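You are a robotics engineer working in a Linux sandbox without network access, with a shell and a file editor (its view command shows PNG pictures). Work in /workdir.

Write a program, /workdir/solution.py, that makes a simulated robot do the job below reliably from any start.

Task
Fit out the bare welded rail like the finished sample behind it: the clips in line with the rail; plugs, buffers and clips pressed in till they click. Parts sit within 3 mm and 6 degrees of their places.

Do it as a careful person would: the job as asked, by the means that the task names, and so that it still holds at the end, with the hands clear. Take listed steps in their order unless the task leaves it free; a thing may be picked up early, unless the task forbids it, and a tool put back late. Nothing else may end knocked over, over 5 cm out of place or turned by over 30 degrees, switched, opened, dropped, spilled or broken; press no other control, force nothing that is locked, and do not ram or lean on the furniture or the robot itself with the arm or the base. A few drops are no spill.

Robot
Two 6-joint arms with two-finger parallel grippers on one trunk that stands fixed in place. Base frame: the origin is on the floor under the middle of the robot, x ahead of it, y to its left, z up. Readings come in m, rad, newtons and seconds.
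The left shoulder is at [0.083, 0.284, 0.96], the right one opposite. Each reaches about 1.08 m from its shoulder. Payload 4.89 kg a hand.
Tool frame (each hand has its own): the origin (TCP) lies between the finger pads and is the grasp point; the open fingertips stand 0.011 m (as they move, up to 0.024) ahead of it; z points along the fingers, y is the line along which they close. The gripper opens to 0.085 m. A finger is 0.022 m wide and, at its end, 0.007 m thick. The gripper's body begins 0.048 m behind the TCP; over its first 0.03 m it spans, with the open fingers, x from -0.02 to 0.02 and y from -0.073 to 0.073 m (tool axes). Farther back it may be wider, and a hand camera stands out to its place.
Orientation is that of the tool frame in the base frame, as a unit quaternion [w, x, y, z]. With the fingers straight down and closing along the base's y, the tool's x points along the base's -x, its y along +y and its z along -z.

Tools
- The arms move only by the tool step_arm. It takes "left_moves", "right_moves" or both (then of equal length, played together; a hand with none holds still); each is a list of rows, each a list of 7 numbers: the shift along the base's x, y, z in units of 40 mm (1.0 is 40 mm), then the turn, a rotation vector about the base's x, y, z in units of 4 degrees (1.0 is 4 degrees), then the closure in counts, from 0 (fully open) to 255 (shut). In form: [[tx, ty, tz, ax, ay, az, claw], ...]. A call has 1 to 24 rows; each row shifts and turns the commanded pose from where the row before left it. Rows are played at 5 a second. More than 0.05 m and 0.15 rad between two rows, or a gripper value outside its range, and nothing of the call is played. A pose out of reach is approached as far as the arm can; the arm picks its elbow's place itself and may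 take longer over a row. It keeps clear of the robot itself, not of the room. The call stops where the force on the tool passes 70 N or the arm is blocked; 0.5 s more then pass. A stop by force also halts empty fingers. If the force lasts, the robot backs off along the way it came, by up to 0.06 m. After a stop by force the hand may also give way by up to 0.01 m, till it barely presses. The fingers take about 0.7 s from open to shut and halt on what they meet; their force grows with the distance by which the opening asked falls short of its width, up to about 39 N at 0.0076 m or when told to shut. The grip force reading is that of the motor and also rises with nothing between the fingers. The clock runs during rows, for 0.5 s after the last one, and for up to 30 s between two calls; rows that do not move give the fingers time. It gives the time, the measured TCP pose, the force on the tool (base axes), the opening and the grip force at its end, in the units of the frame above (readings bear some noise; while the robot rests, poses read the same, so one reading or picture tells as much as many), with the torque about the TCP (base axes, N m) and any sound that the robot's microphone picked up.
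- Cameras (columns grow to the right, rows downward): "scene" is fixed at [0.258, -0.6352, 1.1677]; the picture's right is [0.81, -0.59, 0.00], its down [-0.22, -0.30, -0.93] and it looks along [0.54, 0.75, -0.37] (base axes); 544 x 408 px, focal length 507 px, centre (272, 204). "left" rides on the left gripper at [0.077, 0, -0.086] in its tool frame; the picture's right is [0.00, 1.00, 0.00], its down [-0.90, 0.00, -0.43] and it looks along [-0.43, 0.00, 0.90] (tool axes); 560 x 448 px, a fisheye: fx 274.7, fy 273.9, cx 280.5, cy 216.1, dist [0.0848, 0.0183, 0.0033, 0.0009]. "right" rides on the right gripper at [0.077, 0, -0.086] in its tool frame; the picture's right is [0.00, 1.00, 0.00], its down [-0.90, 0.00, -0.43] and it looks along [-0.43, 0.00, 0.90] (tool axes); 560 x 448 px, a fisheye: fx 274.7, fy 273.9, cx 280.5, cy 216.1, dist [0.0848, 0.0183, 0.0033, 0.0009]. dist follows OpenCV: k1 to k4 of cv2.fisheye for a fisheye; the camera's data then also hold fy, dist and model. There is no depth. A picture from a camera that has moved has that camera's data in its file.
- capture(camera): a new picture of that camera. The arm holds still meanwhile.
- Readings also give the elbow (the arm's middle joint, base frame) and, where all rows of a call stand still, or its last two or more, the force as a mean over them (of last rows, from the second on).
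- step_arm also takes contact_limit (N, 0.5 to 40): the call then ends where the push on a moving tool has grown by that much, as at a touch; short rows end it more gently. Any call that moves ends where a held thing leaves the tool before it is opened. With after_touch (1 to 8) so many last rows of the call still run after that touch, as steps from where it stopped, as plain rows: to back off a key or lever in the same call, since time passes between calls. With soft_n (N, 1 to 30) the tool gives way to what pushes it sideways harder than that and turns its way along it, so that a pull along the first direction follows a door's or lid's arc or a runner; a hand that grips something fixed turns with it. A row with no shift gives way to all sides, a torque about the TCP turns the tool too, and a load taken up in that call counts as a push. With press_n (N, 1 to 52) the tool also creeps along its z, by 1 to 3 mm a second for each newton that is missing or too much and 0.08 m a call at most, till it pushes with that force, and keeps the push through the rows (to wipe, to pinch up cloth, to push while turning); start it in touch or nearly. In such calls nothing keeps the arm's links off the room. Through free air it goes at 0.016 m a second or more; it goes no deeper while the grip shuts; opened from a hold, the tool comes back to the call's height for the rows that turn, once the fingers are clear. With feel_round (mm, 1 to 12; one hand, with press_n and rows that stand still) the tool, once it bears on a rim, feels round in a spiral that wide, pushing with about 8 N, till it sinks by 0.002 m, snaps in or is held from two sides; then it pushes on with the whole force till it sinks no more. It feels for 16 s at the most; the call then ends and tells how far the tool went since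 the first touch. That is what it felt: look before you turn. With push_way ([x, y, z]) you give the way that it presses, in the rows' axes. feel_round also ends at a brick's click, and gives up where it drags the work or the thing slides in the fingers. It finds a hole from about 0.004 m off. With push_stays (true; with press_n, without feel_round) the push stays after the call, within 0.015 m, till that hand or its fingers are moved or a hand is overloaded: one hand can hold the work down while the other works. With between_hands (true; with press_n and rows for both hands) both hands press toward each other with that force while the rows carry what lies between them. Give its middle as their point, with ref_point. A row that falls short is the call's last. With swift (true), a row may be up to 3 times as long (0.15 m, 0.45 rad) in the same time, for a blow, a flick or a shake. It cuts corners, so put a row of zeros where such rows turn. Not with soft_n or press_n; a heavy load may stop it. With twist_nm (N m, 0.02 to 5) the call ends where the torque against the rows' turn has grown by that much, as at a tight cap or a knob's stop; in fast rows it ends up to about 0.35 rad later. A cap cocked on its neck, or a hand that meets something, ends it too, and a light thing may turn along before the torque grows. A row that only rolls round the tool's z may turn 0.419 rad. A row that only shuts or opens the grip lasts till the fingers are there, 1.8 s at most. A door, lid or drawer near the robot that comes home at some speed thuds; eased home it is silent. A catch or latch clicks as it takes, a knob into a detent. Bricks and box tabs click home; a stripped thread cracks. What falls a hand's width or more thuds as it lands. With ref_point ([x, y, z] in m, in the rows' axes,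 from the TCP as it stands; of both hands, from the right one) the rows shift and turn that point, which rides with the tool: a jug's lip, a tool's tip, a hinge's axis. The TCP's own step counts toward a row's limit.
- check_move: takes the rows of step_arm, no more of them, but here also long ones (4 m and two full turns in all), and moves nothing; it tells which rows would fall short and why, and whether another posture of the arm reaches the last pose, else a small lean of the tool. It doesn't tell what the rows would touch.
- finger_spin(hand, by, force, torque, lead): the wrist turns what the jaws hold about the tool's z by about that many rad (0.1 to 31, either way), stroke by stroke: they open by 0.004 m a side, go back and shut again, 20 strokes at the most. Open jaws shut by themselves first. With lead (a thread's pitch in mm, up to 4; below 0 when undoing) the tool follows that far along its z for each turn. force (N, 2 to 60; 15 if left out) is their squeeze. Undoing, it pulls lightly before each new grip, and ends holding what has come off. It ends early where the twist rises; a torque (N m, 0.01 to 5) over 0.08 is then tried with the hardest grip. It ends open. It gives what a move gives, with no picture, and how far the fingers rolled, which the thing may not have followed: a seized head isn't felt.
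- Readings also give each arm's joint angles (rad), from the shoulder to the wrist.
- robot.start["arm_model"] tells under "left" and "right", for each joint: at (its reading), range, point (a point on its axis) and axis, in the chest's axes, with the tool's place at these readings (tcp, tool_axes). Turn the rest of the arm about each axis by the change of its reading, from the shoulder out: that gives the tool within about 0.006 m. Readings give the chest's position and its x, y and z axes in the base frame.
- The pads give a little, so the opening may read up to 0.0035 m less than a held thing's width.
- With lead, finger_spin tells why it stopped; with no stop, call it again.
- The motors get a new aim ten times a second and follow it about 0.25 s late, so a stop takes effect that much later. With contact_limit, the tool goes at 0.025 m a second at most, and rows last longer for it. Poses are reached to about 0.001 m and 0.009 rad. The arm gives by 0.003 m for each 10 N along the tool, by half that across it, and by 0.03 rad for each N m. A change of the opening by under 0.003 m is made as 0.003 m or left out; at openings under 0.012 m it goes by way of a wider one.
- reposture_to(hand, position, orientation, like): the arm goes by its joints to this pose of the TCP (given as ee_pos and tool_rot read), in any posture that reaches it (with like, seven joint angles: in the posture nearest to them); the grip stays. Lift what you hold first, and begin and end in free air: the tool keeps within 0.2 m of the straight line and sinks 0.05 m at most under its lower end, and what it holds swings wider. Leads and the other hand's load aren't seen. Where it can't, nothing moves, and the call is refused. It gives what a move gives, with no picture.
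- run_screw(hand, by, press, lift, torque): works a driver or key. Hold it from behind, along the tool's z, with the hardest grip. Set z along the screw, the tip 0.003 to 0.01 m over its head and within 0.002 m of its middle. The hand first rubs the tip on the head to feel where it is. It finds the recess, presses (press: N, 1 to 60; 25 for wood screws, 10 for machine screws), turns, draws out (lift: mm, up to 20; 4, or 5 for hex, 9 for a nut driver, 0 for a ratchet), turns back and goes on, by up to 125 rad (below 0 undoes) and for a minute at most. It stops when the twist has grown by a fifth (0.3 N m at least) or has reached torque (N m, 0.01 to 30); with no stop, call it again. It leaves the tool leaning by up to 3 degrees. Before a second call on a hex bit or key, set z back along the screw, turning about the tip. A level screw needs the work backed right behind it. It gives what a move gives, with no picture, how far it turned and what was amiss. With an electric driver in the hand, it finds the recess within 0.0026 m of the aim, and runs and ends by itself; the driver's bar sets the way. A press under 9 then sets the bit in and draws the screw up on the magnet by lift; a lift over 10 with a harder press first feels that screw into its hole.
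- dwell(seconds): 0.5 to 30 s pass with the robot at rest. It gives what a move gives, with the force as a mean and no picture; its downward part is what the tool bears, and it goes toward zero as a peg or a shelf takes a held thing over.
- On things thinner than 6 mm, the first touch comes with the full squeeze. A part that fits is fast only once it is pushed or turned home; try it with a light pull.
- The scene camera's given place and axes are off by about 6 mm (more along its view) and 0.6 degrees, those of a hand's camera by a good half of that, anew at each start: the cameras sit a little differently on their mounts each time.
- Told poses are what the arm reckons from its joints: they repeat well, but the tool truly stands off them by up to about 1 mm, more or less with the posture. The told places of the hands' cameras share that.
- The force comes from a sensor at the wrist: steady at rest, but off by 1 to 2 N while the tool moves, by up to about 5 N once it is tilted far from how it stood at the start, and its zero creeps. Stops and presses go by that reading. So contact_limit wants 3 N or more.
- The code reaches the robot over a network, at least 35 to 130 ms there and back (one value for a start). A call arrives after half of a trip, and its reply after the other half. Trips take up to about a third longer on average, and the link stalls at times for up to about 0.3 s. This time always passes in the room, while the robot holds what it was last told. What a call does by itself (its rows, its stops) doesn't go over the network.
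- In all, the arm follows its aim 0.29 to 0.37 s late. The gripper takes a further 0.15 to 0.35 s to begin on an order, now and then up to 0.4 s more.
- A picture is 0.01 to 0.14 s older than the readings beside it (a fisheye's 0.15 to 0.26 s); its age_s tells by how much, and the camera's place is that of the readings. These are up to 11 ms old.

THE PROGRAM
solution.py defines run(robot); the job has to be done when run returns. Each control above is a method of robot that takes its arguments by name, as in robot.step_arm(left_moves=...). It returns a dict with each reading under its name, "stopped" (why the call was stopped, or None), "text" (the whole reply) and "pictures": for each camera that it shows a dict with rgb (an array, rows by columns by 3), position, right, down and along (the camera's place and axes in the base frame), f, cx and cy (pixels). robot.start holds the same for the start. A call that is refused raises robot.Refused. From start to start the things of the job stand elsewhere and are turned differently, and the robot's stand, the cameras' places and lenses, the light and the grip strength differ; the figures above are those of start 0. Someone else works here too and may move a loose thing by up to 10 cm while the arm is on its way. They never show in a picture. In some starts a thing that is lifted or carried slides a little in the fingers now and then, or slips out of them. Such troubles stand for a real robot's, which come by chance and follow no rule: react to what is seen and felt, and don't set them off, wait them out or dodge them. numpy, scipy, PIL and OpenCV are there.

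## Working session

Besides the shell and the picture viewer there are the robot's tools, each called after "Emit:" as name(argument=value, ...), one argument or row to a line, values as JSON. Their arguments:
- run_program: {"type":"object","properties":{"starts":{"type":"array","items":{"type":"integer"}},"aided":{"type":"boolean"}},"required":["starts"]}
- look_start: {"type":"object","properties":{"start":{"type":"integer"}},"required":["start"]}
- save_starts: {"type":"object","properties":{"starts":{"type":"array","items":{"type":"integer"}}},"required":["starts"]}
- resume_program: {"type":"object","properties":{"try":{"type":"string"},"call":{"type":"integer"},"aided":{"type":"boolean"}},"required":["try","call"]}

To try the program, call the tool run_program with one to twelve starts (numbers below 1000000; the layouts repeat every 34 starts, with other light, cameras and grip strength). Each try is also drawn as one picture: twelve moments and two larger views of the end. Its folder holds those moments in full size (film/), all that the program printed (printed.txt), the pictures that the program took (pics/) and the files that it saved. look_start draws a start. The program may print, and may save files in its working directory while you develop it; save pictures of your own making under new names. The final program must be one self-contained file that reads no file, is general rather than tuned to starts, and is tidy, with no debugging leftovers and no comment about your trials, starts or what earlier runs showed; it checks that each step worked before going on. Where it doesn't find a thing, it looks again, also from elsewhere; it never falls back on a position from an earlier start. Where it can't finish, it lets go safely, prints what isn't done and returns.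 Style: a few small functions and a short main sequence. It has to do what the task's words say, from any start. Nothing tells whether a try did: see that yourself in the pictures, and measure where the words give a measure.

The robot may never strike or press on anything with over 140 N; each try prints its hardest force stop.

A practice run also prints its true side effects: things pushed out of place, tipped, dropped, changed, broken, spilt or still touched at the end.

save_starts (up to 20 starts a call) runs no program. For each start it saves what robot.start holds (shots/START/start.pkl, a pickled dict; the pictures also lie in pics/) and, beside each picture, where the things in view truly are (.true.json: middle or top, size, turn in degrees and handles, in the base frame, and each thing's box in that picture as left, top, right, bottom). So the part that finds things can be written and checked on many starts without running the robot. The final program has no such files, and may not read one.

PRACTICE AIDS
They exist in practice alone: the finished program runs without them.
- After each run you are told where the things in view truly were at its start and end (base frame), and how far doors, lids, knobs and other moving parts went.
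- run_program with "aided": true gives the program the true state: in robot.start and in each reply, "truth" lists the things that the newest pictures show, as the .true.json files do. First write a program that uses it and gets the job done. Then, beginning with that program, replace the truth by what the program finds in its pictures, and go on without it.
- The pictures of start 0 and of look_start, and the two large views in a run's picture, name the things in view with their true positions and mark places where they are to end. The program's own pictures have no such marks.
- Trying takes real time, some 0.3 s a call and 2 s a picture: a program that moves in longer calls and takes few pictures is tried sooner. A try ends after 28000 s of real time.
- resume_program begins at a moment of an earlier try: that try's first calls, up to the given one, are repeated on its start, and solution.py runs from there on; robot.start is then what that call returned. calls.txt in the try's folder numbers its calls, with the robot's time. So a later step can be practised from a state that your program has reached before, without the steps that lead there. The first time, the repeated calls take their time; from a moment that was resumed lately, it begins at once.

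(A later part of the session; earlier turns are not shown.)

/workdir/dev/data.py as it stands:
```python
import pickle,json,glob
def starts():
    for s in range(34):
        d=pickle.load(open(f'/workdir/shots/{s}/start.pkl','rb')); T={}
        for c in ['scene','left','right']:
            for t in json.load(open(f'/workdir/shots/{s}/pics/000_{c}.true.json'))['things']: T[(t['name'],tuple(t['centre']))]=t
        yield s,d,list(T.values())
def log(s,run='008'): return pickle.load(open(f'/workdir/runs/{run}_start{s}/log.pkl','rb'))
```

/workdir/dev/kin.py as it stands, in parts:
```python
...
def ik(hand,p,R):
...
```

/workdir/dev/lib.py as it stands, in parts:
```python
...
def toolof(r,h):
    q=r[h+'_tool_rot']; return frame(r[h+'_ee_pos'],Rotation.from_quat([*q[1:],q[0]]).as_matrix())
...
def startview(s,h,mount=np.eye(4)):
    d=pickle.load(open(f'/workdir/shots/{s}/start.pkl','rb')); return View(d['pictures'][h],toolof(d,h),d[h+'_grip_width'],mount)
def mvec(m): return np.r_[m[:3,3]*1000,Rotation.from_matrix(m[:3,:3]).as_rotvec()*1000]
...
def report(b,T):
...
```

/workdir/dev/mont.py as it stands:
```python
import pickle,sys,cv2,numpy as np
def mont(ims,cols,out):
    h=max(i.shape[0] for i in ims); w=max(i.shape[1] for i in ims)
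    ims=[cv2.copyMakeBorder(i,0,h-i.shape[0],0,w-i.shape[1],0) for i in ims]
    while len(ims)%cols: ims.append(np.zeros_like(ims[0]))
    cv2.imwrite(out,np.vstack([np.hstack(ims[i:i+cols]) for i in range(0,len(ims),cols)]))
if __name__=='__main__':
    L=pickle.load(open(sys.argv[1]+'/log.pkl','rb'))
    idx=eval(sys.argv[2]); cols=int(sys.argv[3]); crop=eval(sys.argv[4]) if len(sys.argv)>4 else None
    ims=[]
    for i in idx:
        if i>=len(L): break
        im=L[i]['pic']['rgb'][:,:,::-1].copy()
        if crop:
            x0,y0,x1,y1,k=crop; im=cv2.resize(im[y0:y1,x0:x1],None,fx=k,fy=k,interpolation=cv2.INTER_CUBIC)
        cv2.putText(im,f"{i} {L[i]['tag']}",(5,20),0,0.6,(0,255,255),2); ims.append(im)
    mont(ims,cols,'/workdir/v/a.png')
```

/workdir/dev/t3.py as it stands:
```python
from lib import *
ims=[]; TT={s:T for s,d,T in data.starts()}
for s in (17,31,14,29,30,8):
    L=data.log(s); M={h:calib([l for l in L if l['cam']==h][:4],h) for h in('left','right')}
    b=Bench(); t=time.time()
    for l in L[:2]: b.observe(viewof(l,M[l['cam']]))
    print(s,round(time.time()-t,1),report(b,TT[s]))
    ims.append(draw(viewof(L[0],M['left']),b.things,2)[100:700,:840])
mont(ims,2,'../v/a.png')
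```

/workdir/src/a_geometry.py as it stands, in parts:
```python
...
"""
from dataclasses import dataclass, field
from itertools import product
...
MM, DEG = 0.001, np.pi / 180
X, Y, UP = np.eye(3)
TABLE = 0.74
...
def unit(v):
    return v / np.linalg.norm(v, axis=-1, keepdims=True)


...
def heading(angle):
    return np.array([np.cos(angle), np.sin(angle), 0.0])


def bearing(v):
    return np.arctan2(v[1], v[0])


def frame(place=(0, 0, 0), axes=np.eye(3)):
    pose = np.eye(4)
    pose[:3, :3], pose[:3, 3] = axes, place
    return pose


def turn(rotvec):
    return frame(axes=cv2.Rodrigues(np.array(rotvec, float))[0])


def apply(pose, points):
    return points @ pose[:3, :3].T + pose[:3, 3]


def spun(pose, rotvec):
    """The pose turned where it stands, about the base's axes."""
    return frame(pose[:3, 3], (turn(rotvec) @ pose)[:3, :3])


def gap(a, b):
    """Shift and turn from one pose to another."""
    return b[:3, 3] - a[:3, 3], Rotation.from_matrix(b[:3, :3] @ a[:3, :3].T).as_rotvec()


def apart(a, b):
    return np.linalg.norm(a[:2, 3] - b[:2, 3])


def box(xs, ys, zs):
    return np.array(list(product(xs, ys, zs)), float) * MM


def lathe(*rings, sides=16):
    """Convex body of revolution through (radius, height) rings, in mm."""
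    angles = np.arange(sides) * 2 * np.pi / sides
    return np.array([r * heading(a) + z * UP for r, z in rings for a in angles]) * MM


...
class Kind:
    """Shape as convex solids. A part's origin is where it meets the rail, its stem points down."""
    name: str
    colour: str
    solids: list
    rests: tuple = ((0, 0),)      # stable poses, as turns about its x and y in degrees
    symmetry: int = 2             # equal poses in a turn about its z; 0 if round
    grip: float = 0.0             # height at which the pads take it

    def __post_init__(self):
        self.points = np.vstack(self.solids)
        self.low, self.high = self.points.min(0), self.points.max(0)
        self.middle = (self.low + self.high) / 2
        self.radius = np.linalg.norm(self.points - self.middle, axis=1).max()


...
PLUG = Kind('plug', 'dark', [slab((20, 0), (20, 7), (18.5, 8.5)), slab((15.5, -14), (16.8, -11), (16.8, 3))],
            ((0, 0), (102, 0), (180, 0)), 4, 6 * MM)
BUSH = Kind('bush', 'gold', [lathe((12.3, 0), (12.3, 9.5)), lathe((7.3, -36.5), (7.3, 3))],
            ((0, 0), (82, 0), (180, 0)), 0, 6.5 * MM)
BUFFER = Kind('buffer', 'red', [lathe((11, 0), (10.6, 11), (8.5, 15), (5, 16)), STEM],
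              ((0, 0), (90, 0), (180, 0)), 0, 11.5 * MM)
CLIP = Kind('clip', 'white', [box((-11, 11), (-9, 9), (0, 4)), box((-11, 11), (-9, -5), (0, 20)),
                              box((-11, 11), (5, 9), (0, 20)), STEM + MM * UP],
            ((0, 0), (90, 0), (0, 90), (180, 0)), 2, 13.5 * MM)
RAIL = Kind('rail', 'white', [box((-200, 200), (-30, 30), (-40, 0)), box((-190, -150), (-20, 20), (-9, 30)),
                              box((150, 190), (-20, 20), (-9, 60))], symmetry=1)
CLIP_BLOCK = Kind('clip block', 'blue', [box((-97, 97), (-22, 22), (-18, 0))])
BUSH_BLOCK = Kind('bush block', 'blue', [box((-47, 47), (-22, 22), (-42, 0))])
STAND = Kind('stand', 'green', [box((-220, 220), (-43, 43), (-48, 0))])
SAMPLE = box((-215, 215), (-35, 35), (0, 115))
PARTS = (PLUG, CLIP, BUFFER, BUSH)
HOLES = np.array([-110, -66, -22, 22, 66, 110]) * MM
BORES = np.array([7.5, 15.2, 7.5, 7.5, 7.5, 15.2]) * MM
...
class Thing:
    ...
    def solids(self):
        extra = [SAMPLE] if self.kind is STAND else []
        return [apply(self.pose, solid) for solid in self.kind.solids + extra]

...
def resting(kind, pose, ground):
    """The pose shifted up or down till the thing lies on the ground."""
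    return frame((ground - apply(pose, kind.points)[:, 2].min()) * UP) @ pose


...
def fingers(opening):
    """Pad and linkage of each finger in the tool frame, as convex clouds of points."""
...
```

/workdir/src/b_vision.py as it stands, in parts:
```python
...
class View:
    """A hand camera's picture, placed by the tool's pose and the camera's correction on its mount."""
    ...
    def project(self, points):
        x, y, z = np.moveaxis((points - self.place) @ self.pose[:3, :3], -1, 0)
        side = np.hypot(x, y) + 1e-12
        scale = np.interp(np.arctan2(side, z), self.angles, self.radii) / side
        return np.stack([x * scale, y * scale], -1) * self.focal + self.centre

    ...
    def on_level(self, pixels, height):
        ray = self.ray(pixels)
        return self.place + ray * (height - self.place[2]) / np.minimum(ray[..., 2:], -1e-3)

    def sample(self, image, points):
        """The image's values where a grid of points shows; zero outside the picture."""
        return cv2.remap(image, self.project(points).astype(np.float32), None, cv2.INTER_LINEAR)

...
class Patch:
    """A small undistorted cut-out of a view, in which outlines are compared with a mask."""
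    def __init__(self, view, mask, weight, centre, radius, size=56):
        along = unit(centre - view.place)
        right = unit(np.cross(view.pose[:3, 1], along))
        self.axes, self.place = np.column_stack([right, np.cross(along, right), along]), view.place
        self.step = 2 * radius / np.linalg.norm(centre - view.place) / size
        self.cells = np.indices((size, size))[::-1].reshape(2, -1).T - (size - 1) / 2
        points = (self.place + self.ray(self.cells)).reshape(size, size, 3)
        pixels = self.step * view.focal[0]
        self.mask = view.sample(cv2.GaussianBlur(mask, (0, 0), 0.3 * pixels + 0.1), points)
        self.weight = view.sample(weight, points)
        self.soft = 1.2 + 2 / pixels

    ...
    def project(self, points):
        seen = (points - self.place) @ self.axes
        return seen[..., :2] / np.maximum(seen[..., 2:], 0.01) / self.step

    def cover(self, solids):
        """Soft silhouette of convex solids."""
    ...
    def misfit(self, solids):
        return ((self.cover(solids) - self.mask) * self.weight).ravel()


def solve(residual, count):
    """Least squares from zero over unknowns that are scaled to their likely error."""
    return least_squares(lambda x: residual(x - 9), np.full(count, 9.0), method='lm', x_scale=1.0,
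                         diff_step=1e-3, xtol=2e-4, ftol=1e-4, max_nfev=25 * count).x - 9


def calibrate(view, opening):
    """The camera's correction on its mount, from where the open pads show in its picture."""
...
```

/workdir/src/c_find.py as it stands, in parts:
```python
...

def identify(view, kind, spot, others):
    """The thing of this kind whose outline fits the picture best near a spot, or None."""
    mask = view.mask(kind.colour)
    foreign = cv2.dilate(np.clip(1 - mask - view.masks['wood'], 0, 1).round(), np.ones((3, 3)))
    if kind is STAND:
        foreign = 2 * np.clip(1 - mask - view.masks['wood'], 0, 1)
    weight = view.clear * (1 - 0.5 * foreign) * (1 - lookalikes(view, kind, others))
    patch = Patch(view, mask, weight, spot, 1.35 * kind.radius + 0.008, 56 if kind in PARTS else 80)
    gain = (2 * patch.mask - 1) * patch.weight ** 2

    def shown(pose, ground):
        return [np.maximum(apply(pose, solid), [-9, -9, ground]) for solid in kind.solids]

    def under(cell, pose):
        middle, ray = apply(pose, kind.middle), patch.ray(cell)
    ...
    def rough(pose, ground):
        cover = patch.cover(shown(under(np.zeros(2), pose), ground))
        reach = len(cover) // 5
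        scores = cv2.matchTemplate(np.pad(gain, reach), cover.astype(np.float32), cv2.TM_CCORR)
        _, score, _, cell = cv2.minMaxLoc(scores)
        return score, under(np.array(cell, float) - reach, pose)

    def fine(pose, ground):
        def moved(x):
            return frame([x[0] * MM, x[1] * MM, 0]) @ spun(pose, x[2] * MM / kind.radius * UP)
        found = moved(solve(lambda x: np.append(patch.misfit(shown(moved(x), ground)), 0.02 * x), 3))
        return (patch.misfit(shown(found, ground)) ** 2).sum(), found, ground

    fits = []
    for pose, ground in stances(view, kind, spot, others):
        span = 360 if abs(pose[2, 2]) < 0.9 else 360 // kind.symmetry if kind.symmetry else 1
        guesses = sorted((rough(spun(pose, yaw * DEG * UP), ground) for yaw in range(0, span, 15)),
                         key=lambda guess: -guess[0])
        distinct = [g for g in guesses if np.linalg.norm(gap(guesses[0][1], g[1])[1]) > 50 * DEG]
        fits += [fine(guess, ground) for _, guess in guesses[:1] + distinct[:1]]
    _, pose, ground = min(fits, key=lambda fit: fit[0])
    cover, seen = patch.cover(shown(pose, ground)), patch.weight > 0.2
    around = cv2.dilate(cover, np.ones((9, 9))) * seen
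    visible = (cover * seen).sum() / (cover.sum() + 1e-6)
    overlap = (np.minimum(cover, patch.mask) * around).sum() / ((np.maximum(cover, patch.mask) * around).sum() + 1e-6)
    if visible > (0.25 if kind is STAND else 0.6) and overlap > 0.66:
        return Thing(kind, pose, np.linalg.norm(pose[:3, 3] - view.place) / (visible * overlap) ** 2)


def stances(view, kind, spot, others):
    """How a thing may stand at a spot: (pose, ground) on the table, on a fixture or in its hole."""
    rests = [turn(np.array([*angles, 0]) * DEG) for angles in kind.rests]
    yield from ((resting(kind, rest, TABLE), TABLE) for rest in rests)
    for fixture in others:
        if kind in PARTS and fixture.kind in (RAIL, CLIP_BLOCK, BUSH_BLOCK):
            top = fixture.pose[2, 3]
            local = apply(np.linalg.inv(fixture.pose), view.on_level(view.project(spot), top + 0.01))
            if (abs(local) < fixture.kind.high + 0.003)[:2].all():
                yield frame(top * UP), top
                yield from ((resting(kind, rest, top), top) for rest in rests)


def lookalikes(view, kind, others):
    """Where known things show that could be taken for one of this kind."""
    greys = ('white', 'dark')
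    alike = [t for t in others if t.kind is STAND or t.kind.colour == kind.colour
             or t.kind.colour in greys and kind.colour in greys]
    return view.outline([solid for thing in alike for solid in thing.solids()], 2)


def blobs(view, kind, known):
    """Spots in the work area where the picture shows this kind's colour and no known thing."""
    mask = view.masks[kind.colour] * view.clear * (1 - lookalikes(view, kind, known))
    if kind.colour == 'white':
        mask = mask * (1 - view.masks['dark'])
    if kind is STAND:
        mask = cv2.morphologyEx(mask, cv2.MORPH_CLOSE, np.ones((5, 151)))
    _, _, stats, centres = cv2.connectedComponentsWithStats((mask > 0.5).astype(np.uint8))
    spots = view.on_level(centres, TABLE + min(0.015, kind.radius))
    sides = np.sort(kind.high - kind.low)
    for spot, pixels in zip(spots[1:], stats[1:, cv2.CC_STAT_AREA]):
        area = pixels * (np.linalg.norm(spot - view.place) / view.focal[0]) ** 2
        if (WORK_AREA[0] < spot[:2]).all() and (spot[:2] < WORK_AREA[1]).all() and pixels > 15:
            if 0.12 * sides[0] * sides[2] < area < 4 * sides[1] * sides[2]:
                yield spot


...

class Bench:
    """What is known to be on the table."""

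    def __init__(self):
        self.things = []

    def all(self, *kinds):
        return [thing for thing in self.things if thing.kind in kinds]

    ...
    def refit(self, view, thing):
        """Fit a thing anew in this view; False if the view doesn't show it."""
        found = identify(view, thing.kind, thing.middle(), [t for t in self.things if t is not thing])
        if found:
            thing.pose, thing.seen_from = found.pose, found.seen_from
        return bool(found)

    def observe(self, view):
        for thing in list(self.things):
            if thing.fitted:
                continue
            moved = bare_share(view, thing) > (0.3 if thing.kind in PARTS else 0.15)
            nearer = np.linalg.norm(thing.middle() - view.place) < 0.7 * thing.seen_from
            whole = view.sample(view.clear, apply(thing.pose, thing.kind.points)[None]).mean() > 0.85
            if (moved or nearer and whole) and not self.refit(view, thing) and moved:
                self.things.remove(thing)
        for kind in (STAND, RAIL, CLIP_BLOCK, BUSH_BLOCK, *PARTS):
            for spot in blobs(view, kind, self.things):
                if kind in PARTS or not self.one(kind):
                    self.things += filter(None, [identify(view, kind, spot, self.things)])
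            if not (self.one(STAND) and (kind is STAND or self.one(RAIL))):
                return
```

View /workdir/v/a.png

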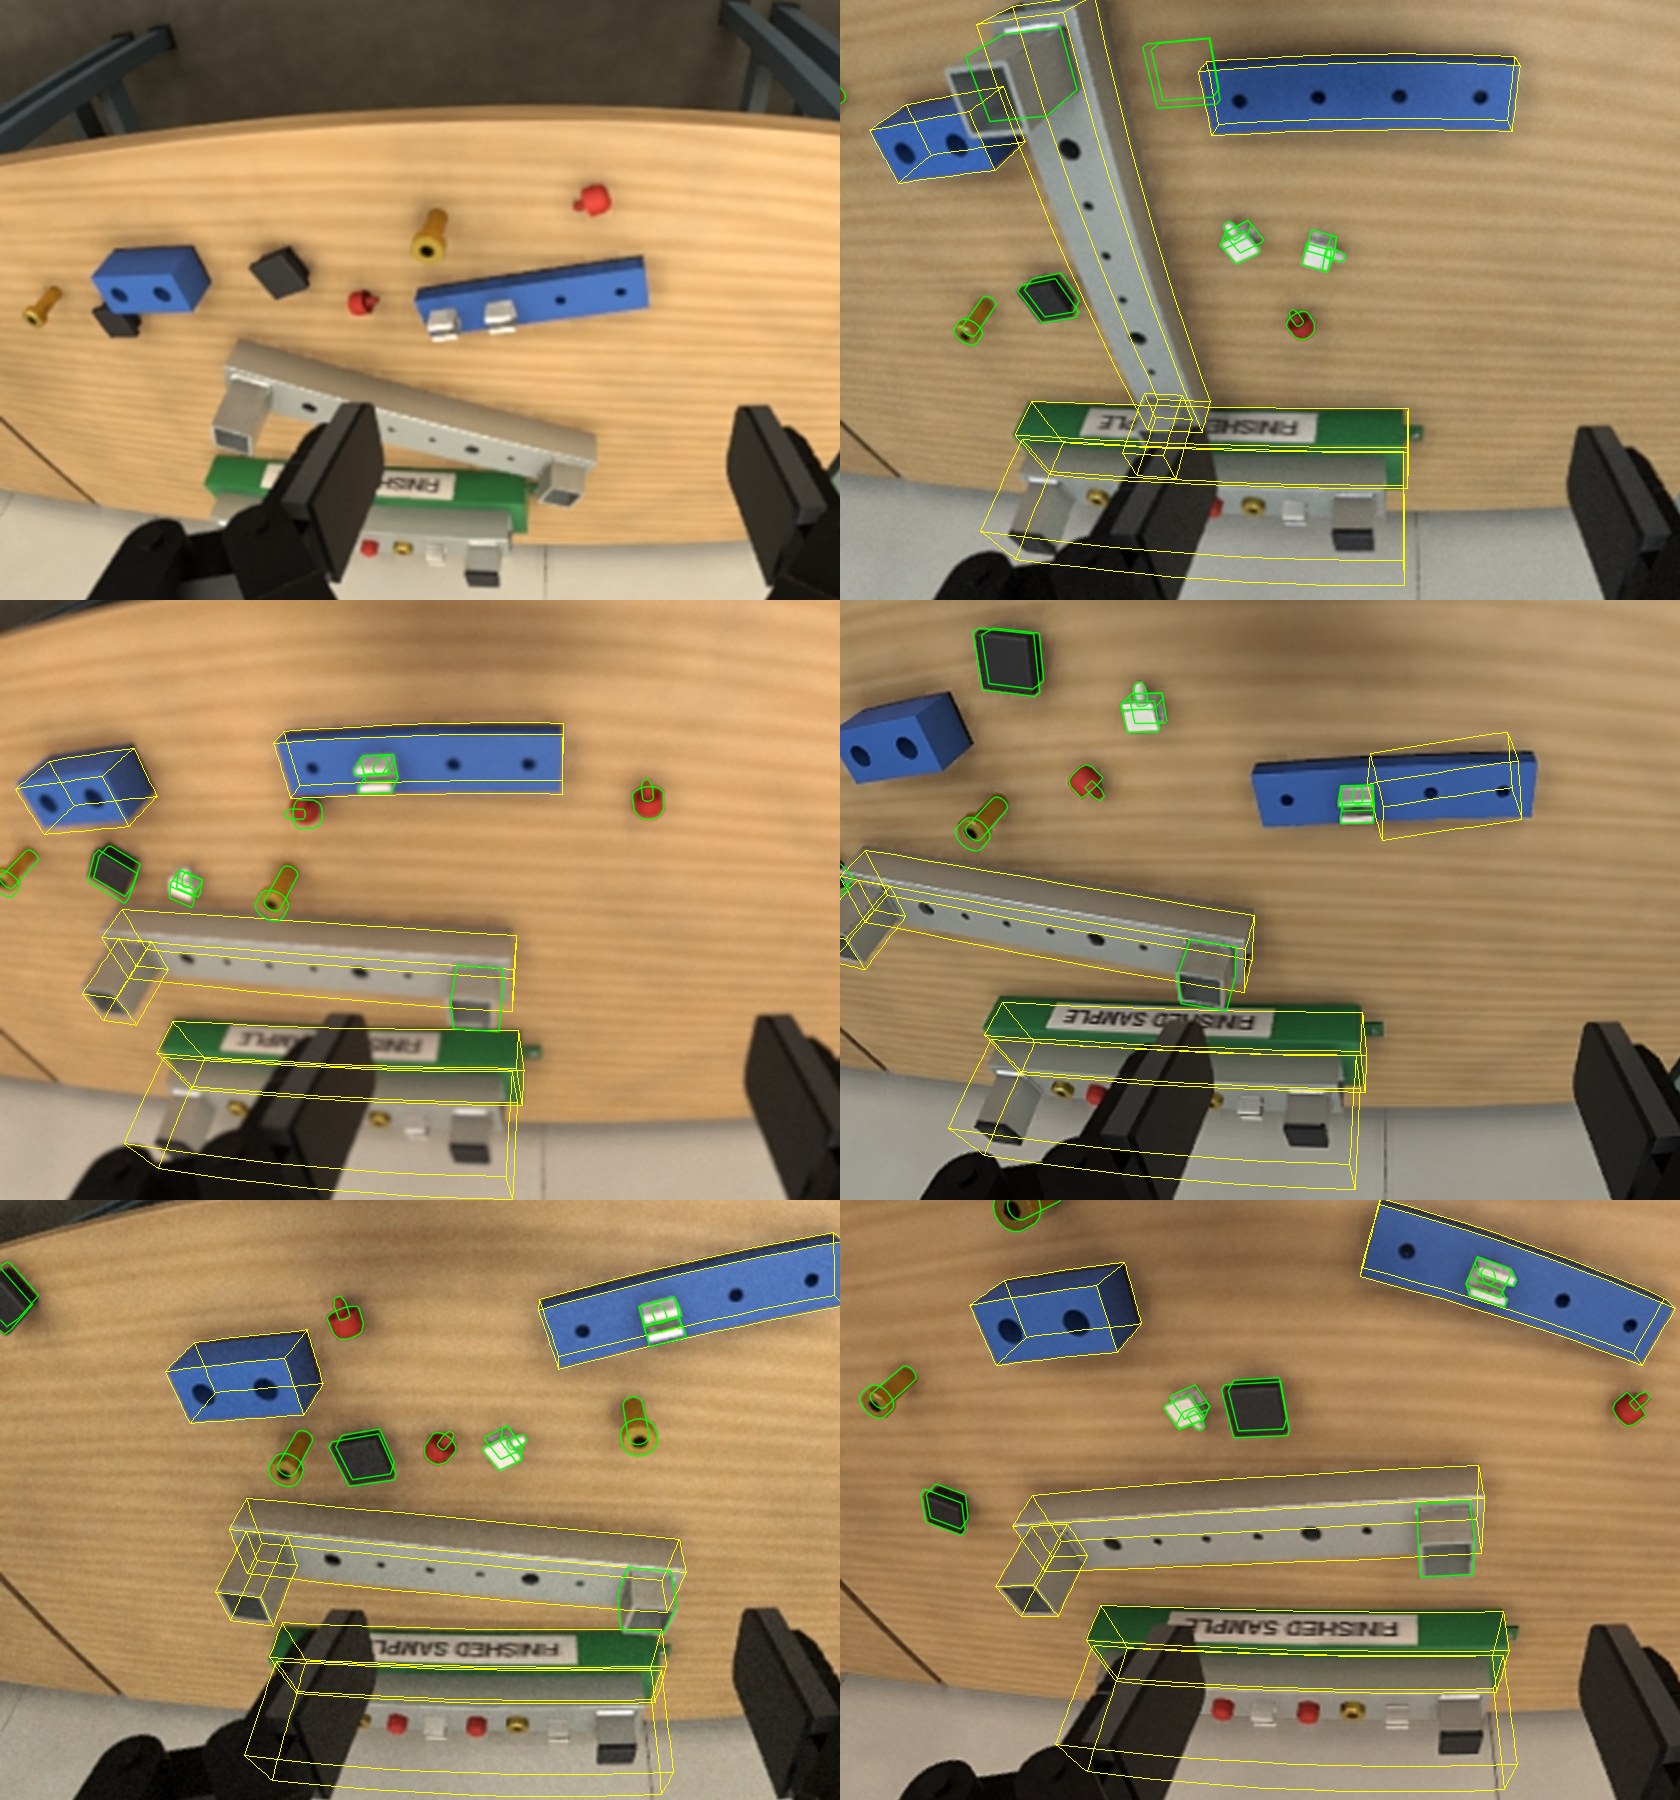

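```bash
cd /workdir/src; python3 - <<'E'
s=open('a_geometry.py').read()
s=s.replace('''    rests: tuple = ((0, 0),)      # stable poses, as turns about its x and y in degrees''','''    rests: tuple = ((0, 0),)      # stable poses, likeliest first, as turns about x and y in degrees''')
s=s.replace("((0, 0), (90, 0), (180, 0)), 0, 11.5 * MM)","((90, 0), (180, 0)), 0, 11.5 * MM)")
s=s.replace("((0, 0), (90, 0), (0, 90), (180, 0)), 2","((90, 0), (0, 90), (180, 0)), 2")
open('a_geometry.py','w').write(s)
s=open('c_find.py').read()
a=s.index("    fits = []"); b=s.index("def lookalikes")
s=s[:a]+'''    fits = []
    for pose, ground, doubt in stances(view, kind, spot, others):
        span = 360 if abs(pose[2, 2]) < 0.9 else 360 // kind.symmetry if kind.symmetry else 1
        guesses = sorted((rough(spun(pose, yaw * DEG * UP), ground) for yaw in range(0, span, 15)),
                         key=lambda guess: -guess[0])
        distinct = [g for g in guesses if np.linalg.norm(gap(guesses[0][1], g[1])[1]) > 50 * DEG]
        fits += [fine(guess, ground, doubt) for _, guess in guesses[:1] + distinct[:1]]
    _, pose, ground = min(fits, key=lambda fit: fit[0])
    inside, seen = patch.cover(shown(pose, ground)), patch.weight > 0.2
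    ring = cv2.dilate(inside, np.ones((9, 9))) - cv2.dilate(inside, np.ones((3, 3)))
    visible = (inside * seen).sum() / (inside.sum() + 1e-6)
    filled, spilt = ((zone * seen * patch.mask).sum() / ((zone * seen).sum() + 1e-6) for zone in (inside, ring))
    if visible > (0.2 if kind is STAND else 0.6) and filled > 0.7 and spilt < 0.2:
        return Thing(kind, pose, np.linalg.norm(pose[:3, 3] - view.place) / visible ** 2)


def stances(view, kind, spot, others):
    """How a thing may stand at a spot (on the table, on a fixture, in its hole): pose, ground, doubt."""
    rests = [(turn(np.array([*angles, 0]) * DEG), 1.3 if i else 1) for i, angles in enumerate(kind.rests)]
    yield from ((resting(kind, rest, TABLE), TABLE, doubt) for rest, doubt in rests)
    for fixture in others:
        if kind in PARTS and fixture.kind in (RAIL, CLIP_BLOCK, BUSH_BLOCK):
            top = fixture.pose[2, 3]
            local = apply(np.linalg.inv(fixture.pose), view.on_level(view.project(spot), top + 0.01))
            if (abs(local) < fixture.kind.high + 0.003)[:2].all():
                yield frame(top * UP), top, 0.7 if kind is CLIP else 1.3
                yield from ((resting(kind, rest, top), top, 1.3 * doubt) for rest, doubt in rests)


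'''+s[b:]
s=s.replace("def fine(pose, ground):","def fine(pose, ground, doubt):").replace("return (patch.misfit(shown(found, ground)) ** 2).sum(), found, ground","return doubt * (patch.misfit(shown(found, ground)) ** 2).sum(), found, ground")
s=s.replace('''    if kind is STAND:
        mask = cv2.morphologyEx(mask, cv2.MORPH_CLOSE, np.ones((5, 151)))
''','''    elif kind not in PARTS:
        mask = cv2.morphologyEx(mask, cv2.MORPH_CLOSE, np.ones((15, 121 if kind is STAND else 15)))
''')
s=s.replace("if 0.12 * sides[0] * sides[2] < area","if 0.08 * sides[0] * sides[2] < area")
open('c_find.py','w').write(s)
E
cd ../dev; python3 t3.py; cat > t5.py <<'E'
from lib import *
from multiprocessing import Pool
def one(a):
    s,d,T=a; b=Bench(); t=time.time()
    for h in('left','right'):
        v=View(d['pictures'][h],toolof(d,h),.085,np.eye(4)); b.observe(View(d['pictures'][h],toolof(d,h),.085,calibrate(v,.085)))
    return f"{s} {time.time()-t:.0f}s n={len(b.things)} "+'; '.join(x for x in report(b,T).split('; ') if not(x and x.split()[-1].replace('.','').isdigit() and float(x.split()[-1])<4.5))
cv2.setNumThreads(1)
with Pool(2) as p:
    for r in p.imap(one,list(data.starts())): print(r)
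E
OMP_NUM_THREADS=1 OPENBLAS_NUM_THREADS=1 python3 t5.py
```

```text
17 11.0 stand [ 1.33 -0.02  0.79] 128; rail 0.7; plug 4.0; plug 6.0; clip 17.5 T90/0; clip 18.9 T90/0; buffer 3.0; buffer 5.9; bush 3.6; bush 7.2; clip block 6.2; bush block 5.0
31 8.5 stand [1.08 0.01 0.79] 90; rail 8.6 y-179; clip block 2.7; bush block 2.2; plug 3.2; clip 2.3; clip 2.5; buffer 1.7; buffer 3.3; bush 2.4; plug 4.5 T180/0; plug 256.7 y-10; bush 0.6
14 5.8 stand [ 1.13 -0.05  0.79] 91; rail 2.6; clip block 2.1; bush block 4.0; plug 4.9; clip 2.7; clip 3.5; buffer 3.4; buffer 5.9 y-19 T90/121; bush 1.9; bush 6.8; plug 1.0
29 10.4 stand [ 1.09 -0.04  0.79] 90; rail 3.8; clip block 324.3; bush block 405.5 y11; plug 2.1; clip 1.9; clip 11.6 T180/0; buffer 1.7; buffer 3.0; bush 4.3; plug 3.3; bush 2.3
30 7.3 stand [1.13 0.11 0.79] 89; rail 2.7; clip block 1.4; bush block 0.7; plug 1.6; plug 0.6; clip 2.0; clip 0.6; buffer 0.3; buffer 0.9; bush 1.9; bush 0.9
8 8.5 stand [1.08 0.11 0.79] 89; rail 1.6; clip block 1.5; bush block 0.9; plug 0.5; plug 0.6; clip 0.9; clip 0.9; buffer 1.2; buffer 2.7; bush 1.0; bush 0.9
0 4s n=1 stand [1.29 0.27 0.79] 19
1 1s n=0 
2 12s n=11 stand [1.24 0.25 0.79] 24; bush block 420.0; clip 18.6 T90/0; clip 19.0 T90/0; buffer 7.0; bush 2.1 T180/0; bush 4.8
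3 1s n=0 
4 12s n=12 stand [1.25 0.26 0.79] 12; clip 14.9 T90/0; buffer 4.8; clip block 6.7; plug 4.1 T180/0
5 1s n=0 
6 11s n=10 stand [ 1.24 -0.28  0.79] 155; clip block 6.3; clip 6.1; buffer 6.8
7 1s n=0 
8 2s n=0 
9 3s n=1 stand [1.12 0.01 0.79] 89
10 2s n=0 
11 9s n=12 stand [1.08 0.01 0.79] 91; plug 1.1 T180/0; bush 4.8; bush 6.0
12 1s n=0 
13 1s n=0 
14 2s n=0 
15 6s n=9 stand [ 1.26 -0.15  0.79] 170; rail 6.7; clip 4.6 y-4; buffer 5.6; bush 8.1
16 1s n=0 
17 1s n=0 
18 14s n=12 stand [1.24 0.34 0.79] 22; bush block 5.9; buffer 6.0; buffer 5.0; bush 6.5; bush 5.8
19 1s n=0 
20 1s n=0 
21 1s n=0 
22 2s n=0 
23 8s n=10 stand [ 1.25 -0.1   0.79] 6; rail 6.1; bush block 6.2; plug 5.9; clip 9.8; buffer 11.2; buffer 8.8; bush 8.8; bush 6.0
24 2s n=0 
25 2s n=0 
26 1s n=0 
27 1s n=0 
28 2s n=0 
29 1s n=0 
30 1s n=0 
31 2s n=1 stand [1.09 0.01 0.79] 91
32 11s n=12 stand [1.16 0.11 0.79] 99; plug 5.2; plug 6.3 y-6
33 2s n=0 
```

```bash
cd /workdir/src; python3 - <<'E'
s=open('a_geometry.py').read()
s=s.replace("PARTS = (PLUG, CLIP, BUFFER, BUSH)\n","PARTS, BLOCKS = (PLUG, CLIP, BUFFER, BUSH), (CLIP_BLOCK, BUSH_BLOCK)\n")
open('a_geometry.py','w').write(s)
s=open('c_find.py').read()
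a=s.index("def identify"); b=s.index("def lookalikes")
s=s[:a]+'''def identify(view, like, spot, others):
    """The thing of this sort whose outline fits the picture best near a spot, or None."""
    mask, wood = view.mask(like.colour), view.masks['wood']
    foreign = np.clip(1 - mask - wood, 0, 1)
    trust = 1 - foreign if like is STAND else 1 - 0.5 * cv2.dilate(foreign.round(), np.ones((3, 3)))
    free = view.clear * (1 - lookalikes(view, like, others))
    radius = (CLIP_BLOCK if like in BLOCKS else like).radius
    patch = Patch(view, mask, trust * free, spot, 1.35 * radius + 0.008, 56 if like in PARTS else 80)
    _, kind, pose, ground = min((fit for stance in stances(view, like, spot, others)
                                 for fit in fit_stance(patch, *stance)), key=lambda fit: fit[0])
    inside = patch.cover(shown(kind, pose, ground))
    ring = cv2.dilate(inside, np.ones((9, 9))) - cv2.dilate(inside, np.ones((3, 3)))
    free, wood = view.sample(free, patch.points), view.sample(wood, patch.points)
    visible, own, bare, spilt = ((zone * free * what).sum() / (zone.sum() + 1e-6) for zone, what in
                                 ((inside, 1), (inside, patch.mask), (inside, wood), (ring, patch.mask)))
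    if visible > 0.65 and own > (0.2 if kind is STAND else 0.5) and bare < 0.2 and spilt < 0.2:
        return Thing(kind, pose, np.linalg.norm(pose[:3, 3] - view.place) / visible ** 2)


def shown(kind, pose, ground):
    return [np.maximum(apply(pose, solid), [-9, -9, ground]) for solid in kind.solids]


def stances(view, like, spot, others):
    """How a thing may stand at a spot (on the table, on a fixture, in its hole), and the doubt of each."""
    rests = [(turn(np.array([*angles, 0]) * DEG), 1.3 if i else 1) for i, angles in enumerate(like.rests)]
    for kind, (rest, doubt) in product(BLOCKS if like in BLOCKS else [like], rests):
        yield kind, resting(kind, rest, TABLE), TABLE, doubt
    for fixture in others:
        if like in PARTS and fixture.kind in (RAIL, *BLOCKS):
            top = fixture.pose[2, 3]
            local = apply(np.linalg.inv(fixture.pose), view.on_level(view.project(spot), top + 0.01))
            if (abs(local) < fixture.kind.high + 0.003)[:2].all():
                yield like, frame(top * UP), top, 0.7 if like is CLIP else 1.3
                yield from ((like, resting(like, rest, top), top, 1.3 * doubt) for rest, doubt in rests)


def fit_stance(patch, kind, stance, ground, doubt):
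    """The two best distinct ways to shift and spin a stance onto the patch, with their misfits."""
    gain = (2 * patch.mask - 1) * patch.weight ** 2
    reach = len(gain) // 5

    def under(cell, pose):
        middle, ray = apply(pose, kind.middle), patch.ray(cell)
        return frame(patch.place + ray * (middle[2] - patch.place[2]) / ray[2] - middle) @ pose

    def rough(pose):
        cover = patch.cover(shown(kind, under(np.zeros(2), pose), ground)).astype(np.float32)
        _, score, _, cell = cv2.minMaxLoc(cv2.matchTemplate(np.pad(gain, reach), cover, cv2.TM_CCORR))
        return score, under(np.array(cell, float) - reach, pose)

    def misfit(pose):
        return patch.misfit(shown(kind, pose, ground))

    def moved(pose, x):
        return frame([x[0] * MM, x[1] * MM, 0]) @ spun(pose, x[2] * MM / kind.radius * UP)

    span = 360 if abs(stance[2, 2]) < 0.9 else 360 // kind.symmetry if kind.symmetry else 1
    guesses = [pose for _, pose in sorted((rough(spun(stance, yaw * DEG * UP)) for yaw in range(0, span, 15)),
                                          key=lambda guess: -guess[0])]
    others = [pose for pose in guesses if np.linalg.norm(gap(guesses[0], pose)[1]) > 50 * DEG]
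    for guess in guesses[:1] + others[:1]:
        pose = moved(guess, solve(lambda x: np.append(misfit(moved(guess, x)), 0.02 * x), 3))
        yield doubt * (misfit(pose) ** 2).sum(), kind, pose, ground


'''+s[b:]
s=s.replace("thing.pose, thing.seen_from = found.pose, found.seen_from","thing.kind, thing.pose, thing.seen_from = found.kind, found.pose, found.seen_from")
s=s.replace("for kind in (STAND, RAIL, CLIP_BLOCK, BUSH_BLOCK, *PARTS):","for kind in (STAND, RAIL, BUSH_BLOCK, *PARTS):")
s=s.replace("if kind in PARTS or not self.one(kind):","if kind not in (STAND, RAIL) or not self.one(kind):")
s=s.replace("< area < 4 * sides[1] * sides[2]","< area < 6 * sides[1] * sides[2]")
s=s.replace('''class Bench:''','''def read_sample(view, stand):
    """Which part the sample has in each hole, or None if this view doesn't tell."""
    along = np.arange(-132, 132)
    line = apply(stand.pose, np.array([[[x, 0, z] for x in along] for z in range(38, 56)]) * MM)
    if view.sample(view.clear, line).min() < 0.5:
        return None
    red, gold = (view.sample(view.masks[colour], line).reshape(-1, 6, 44).mean((0, 2)) > 0.06
                 for colour in ('red', 'gold'))
    for way in (1, -1):
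        if (gold[::way] == (BORES > 10 * MM)).all() and (red & ~gold).any():
            return [BUSH if g else BUFFER if r else CLIP for r, g in zip(red[::way], gold[::way])]


class Bench:''')
open('c_find.py','w').write(s)
s=open('b_vision.py').read()
s=s.replace("        points = (self.place + self.ray(self.cells))","        self.points = (self.place + self.ray(self.cells))").replace("0.3 * pixels + 0.1), points)","0.3 * pixels + 0.1), self.points)").replace("view.sample(weight, points)","view.sample(weight, self.points)")
open('b_vision.py','w').write(s)
E
cat > d_arm.py <<'E'


# ---------------------------------------------------------------- the arms

UPPER_ARM, FOREARM, WRIST_SIDE, WRIST_OUT, TOOL_LENGTH = 0.425, 0.392, 0.134, 0.1, 0.2421
OPEN = 0.085


class Trouble(Exception):
    """A step didn't work; the job goes on from a new look."""


def tool_pose(place, azimuth, lean):
    """Fingers down, leaning toward the azimuth; the camera is on the side opposite to it."""
    z = heading(azimuth) * np.sin(lean) - UP * np.cos(lean)
    y = heading(azimuth + np.pi / 2)
    return frame(place, np.column_stack([np.cross(y, z), y, z]))


@lru_cache
def hand_points(opening):
    """Points on the outside of fingers, gripper body and camera, in the tool frame."""
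    body = lathe(*[(43, z) for z in range(-72, -300, -22)], sides=12)
    return np.vstack([*fingers(opening), body, box((60, 81, 102), (-20, 0, 20), (-78, -99, -120)),
                      box((-61,), (-20, 0, 20), (-80, -102, -125))])


class Terrain:
    """Height map of the known things, with three widths of margin round them."""
    CELL, CORNER = 2 * MM, np.array([0.3, -0.8])

    def __init__(self, things):
        heights = np.full((800, 600), TABLE, np.float32)
        for solid in sorted((s for thing in things for s in thing.solids()), key=lambda s: s[:, 2].max()):
            outline = cv2.convexHull(((solid[:, :2] - self.CORNER) / self.CELL).round().astype(np.int32))
            cv2.fillConvexPoly(heights, outline, solid[:, 2].max())
        disc = cv2.getStructuringElement(cv2.MORPH_ELLIPSE, (7, 7))
        self.tight = cv2.dilate(heights, disc[2:5, 2:5])
        self.roomy = cv2.dilate(self.tight, disc)
        self.wide = cv2.dilate(self.roomy, disc, iterations=8)

    def height(self, points, heights):
        cells = np.clip(((points[:, :2] - self.CORNER) / self.CELL).round().astype(int), 0, [599, 799])
        return heights[cells[:, 1], cells[:, 0]]

    def clearance(self, points, heights):
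        return (points[:, 2] - self.height(points, heights)).min()


class Arm:
    """One arm with its gripper and camera. Both arms share the dict of newest readings."""

    def __init__(self, robot, name, readings):
        self.robot, self.name, self.readings = robot, name, readings
        self.side = 1 if name == 'left' else -1
        self.base = np.array([0.06, 0.42 * self.side, 0.96])
        self.claw, self.mount = 0, np.eye(4)

    def pose(self):
        w, x, y, z = self.readings[self.name + '_tool_rot']
        return frame(self.readings[self.name + '_ee_pos'], Rotation.from_quat([x, y, z, w]).as_matrix())

    def opening(self):
        return self.readings[self.name + '_grip_width']

    def force(self):
        return np.array(self.readings[self.name + '_force'])

    def joints(self, pose):
        """Joint angles for a tool pose, elbow up; None if it is out of reach."""
        x, z = pose[:3, 0], pose[:3, 2]
        wrist = pose[:3, 3] - TOOL_LENGTH * z - self.base
        swing = bearing(wrist) + self.side * np.arcsin(min(1, WRIST_SIDE / np.hypot(*wrist[:2])))
        out, across = heading(swing), heading(swing + np.pi / 2)
        pitch = np.arctan2(z @ out, -z[2])
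        reach, rise = wrist @ out - WRIST_OUT * np.cos(pitch), wrist[2] - WRIST_OUT * np.sin(pitch)
        bend = (reach ** 2 + rise ** 2 - UPPER_ARM ** 2 - FOREARM ** 2) / (2 * UPPER_ARM * FOREARM)
        link = out * np.cos(pitch) + UP * np.sin(pitch)
        roll = self.side * np.arctan2(-link @ pose[:3, 1], -link @ x)
        if -0.8 < bend < 0.965 and abs(roll) < 2.98:
            elbow = np.arccos(bend)
            shoulder = np.arctan2(reach, rise) - np.arctan2(FOREARM * np.sin(elbow), UPPER_ARM + FOREARM * bend)
            return np.array([swing, shoulder, elbow, pitch, np.arcsin(z @ across), roll])

    def links(self, joints):
        """The tool's pose at these joint angles, and the middles of the wrist's housings."""
        swing, shoulder, elbow, pitch, yaw, roll = joints
        out, across = heading(swing), heading(swing + np.pi / 2)
        forearm = self.base + sum(length * (out * np.sin(angle) + UP * np.cos(angle)) for length, angle
                                  in ((UPPER_ARM, shoulder), (FOREARM, shoulder + elbow)))
        inner = forearm - self.side * WRIST_SIDE * across
        link = out * np.cos(pitch) + UP * np.sin(pitch)
        z = (out * np.sin(pitch) - UP * np.cos(pitch)) * np.cos(yaw) + across * np.sin(yaw)
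        x = apply(turn(-self.side * roll * z), -link)
        wrist = inner + WRIST_OUT * link
        tool = frame(wrist + TOOL_LENGTH * z, np.column_stack([x, np.cross(z, x), z]))
        return tool, np.array([forearm, (forearm + inner) / 2, inner, wrist])

    def play(self, rows, **options):
        """Play rows of (shift, turn); False if the robot stopped them."""
        rows = [[*map(float, shift / 0.04), *map(float, rotvec / (4 * DEG)), self.claw] for shift, rotvec in rows]
        for first in range(0, len(rows), 24):
            reply = self.robot.step_arm(**{self.name + '_moves': rows[first:first + 24]}, **options)
            self.readings.update(reply, heard=reply.get('heard'))
            if reply['stopped']:
                return False
        return True

    def shift(self, by, rows=1, **options):
        return self.play([(np.array(by) / rows, np.zeros(3))] * rows, **options)

    def follow(self, poses, step=0.04, rest=0, **options):
        rows = []
        for here, there in zip([self.pose(), *poses], poses):
            shift, rotvec = gap(here, there)
            count = int(np.ceil(max(np.linalg.norm(shift) / step, np.linalg.norm(rotvec) / 0.14) - 1e-3))
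            rows += [(shift / max(count, 1), rotvec / max(count, 1))] * count
        return self.play(rows + [np.zeros((2, 3))] * rest, **options)

    def settle(self, goal):
        """Take out what a move fell short by."""
        for _ in range(3):
            if np.linalg.norm(gap(self.pose(), goal)[0]) > 0.3 * MM:
                self.follow([goal], rest=1)

    def travel(self, goal, terrain, load=np.empty((0, 3))):
        """Go to a pose by the lowest arc of the joints that clears the terrain with hand and load."""
        points = np.vstack([hand_points(round(self.opening(), 3)), load])
        for level in np.arange(TABLE, 1.1, 0.015):
            ends = [self.raised(pose, level) for pose in (self.pose(), goal)]
            count = int(np.abs(ends[1] - ends[0]) @ [20, 12, 12, 4, 4, 7]) + 2
            path = [self.links(joints)[0] for joints in np.linspace(*ends, count)]
            if all(terrain.clearance(apply(pose, points), terrain.roomy) > 0.015 for pose in path):
                break
        arrived = self.follow(self.thinned(path) + [goal], rest=2)
        if not arrived or np.linalg.norm(gap(self.pose(), goal)[0]) > 0.006:
            raise Trouble(f'the {self.name} arm did not arrive: {self.readings["stopped"]}')

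    def raised(self, pose, level):
        """Joint angles for a pose lifted to a level, drawn in toward the shoulder as far as needed."""
        pose = frame(max(0, level - pose[2, 3]) * UP) @ pose
        for back, roll in product(np.arange(0, 0.3, 0.01), (0, 0.3, -0.3)):
            joints = self.joints(frame(back * unit(self.base - pose[:3, 3]) * [1, 1, 0]) @ pose @ turn(roll * UP))
            if joints is not None:
                return joints
        raise Trouble(f'the {self.name} arm is out of its working posture')

    @staticmethod
    def thinned(path):
        """The poses of a fine path that are about one row apart."""
        kept = path[:1]
        for pose, following in zip(path, path[1:]):
            shift, rotvec = gap(kept[-1], following)
            if np.linalg.norm(shift) > 0.04 or np.linalg.norm(rotvec) > 0.14:
                kept.append(pose)
        return kept + path[-1:]

    def grip(self, opening):
        self.claw = float(np.clip((OPEN - opening) * 3000, 0, 255))
        self.shift((0, 0, 0))

    def shot(self):
        return self.robot.capture(camera=self.name)['pictures'][self.name], self.pose(), self.opening()

    def view(self):
        return View(*self.shot(), self.mount)
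E
sed -i 's/^from dataclasses import dataclass, field/from dataclasses import dataclass\nfrom functools import lru_cache/' a_geometry.py
cd ../dev; cat > t6.py <<'E'
from lib import *
import kin
rng=np.random.default_rng(0); e=[]
for h in('left','right'):
    a=Arm(None,h,{})
    for i in range(300):
        P=tool_pose([rng.uniform(.5,1),rng.uniform(-.3,.3),rng.uniform(.75,1.1)],rng.uniform(-3,3),rng.uniform(-.9,.9))
        q=a.joints(P); k=kin.ik(h,P[:3,3],P[:3,:3])
        if q is not None: e.append([abs(a.links(q)[0]-P).max(),abs(q[5]-k[6]),abs(q[2]-k[3])])
print(len(e),np.max(e,0))
E
python3 t6.py
```

```text
344 [0. 0. 0.]
```

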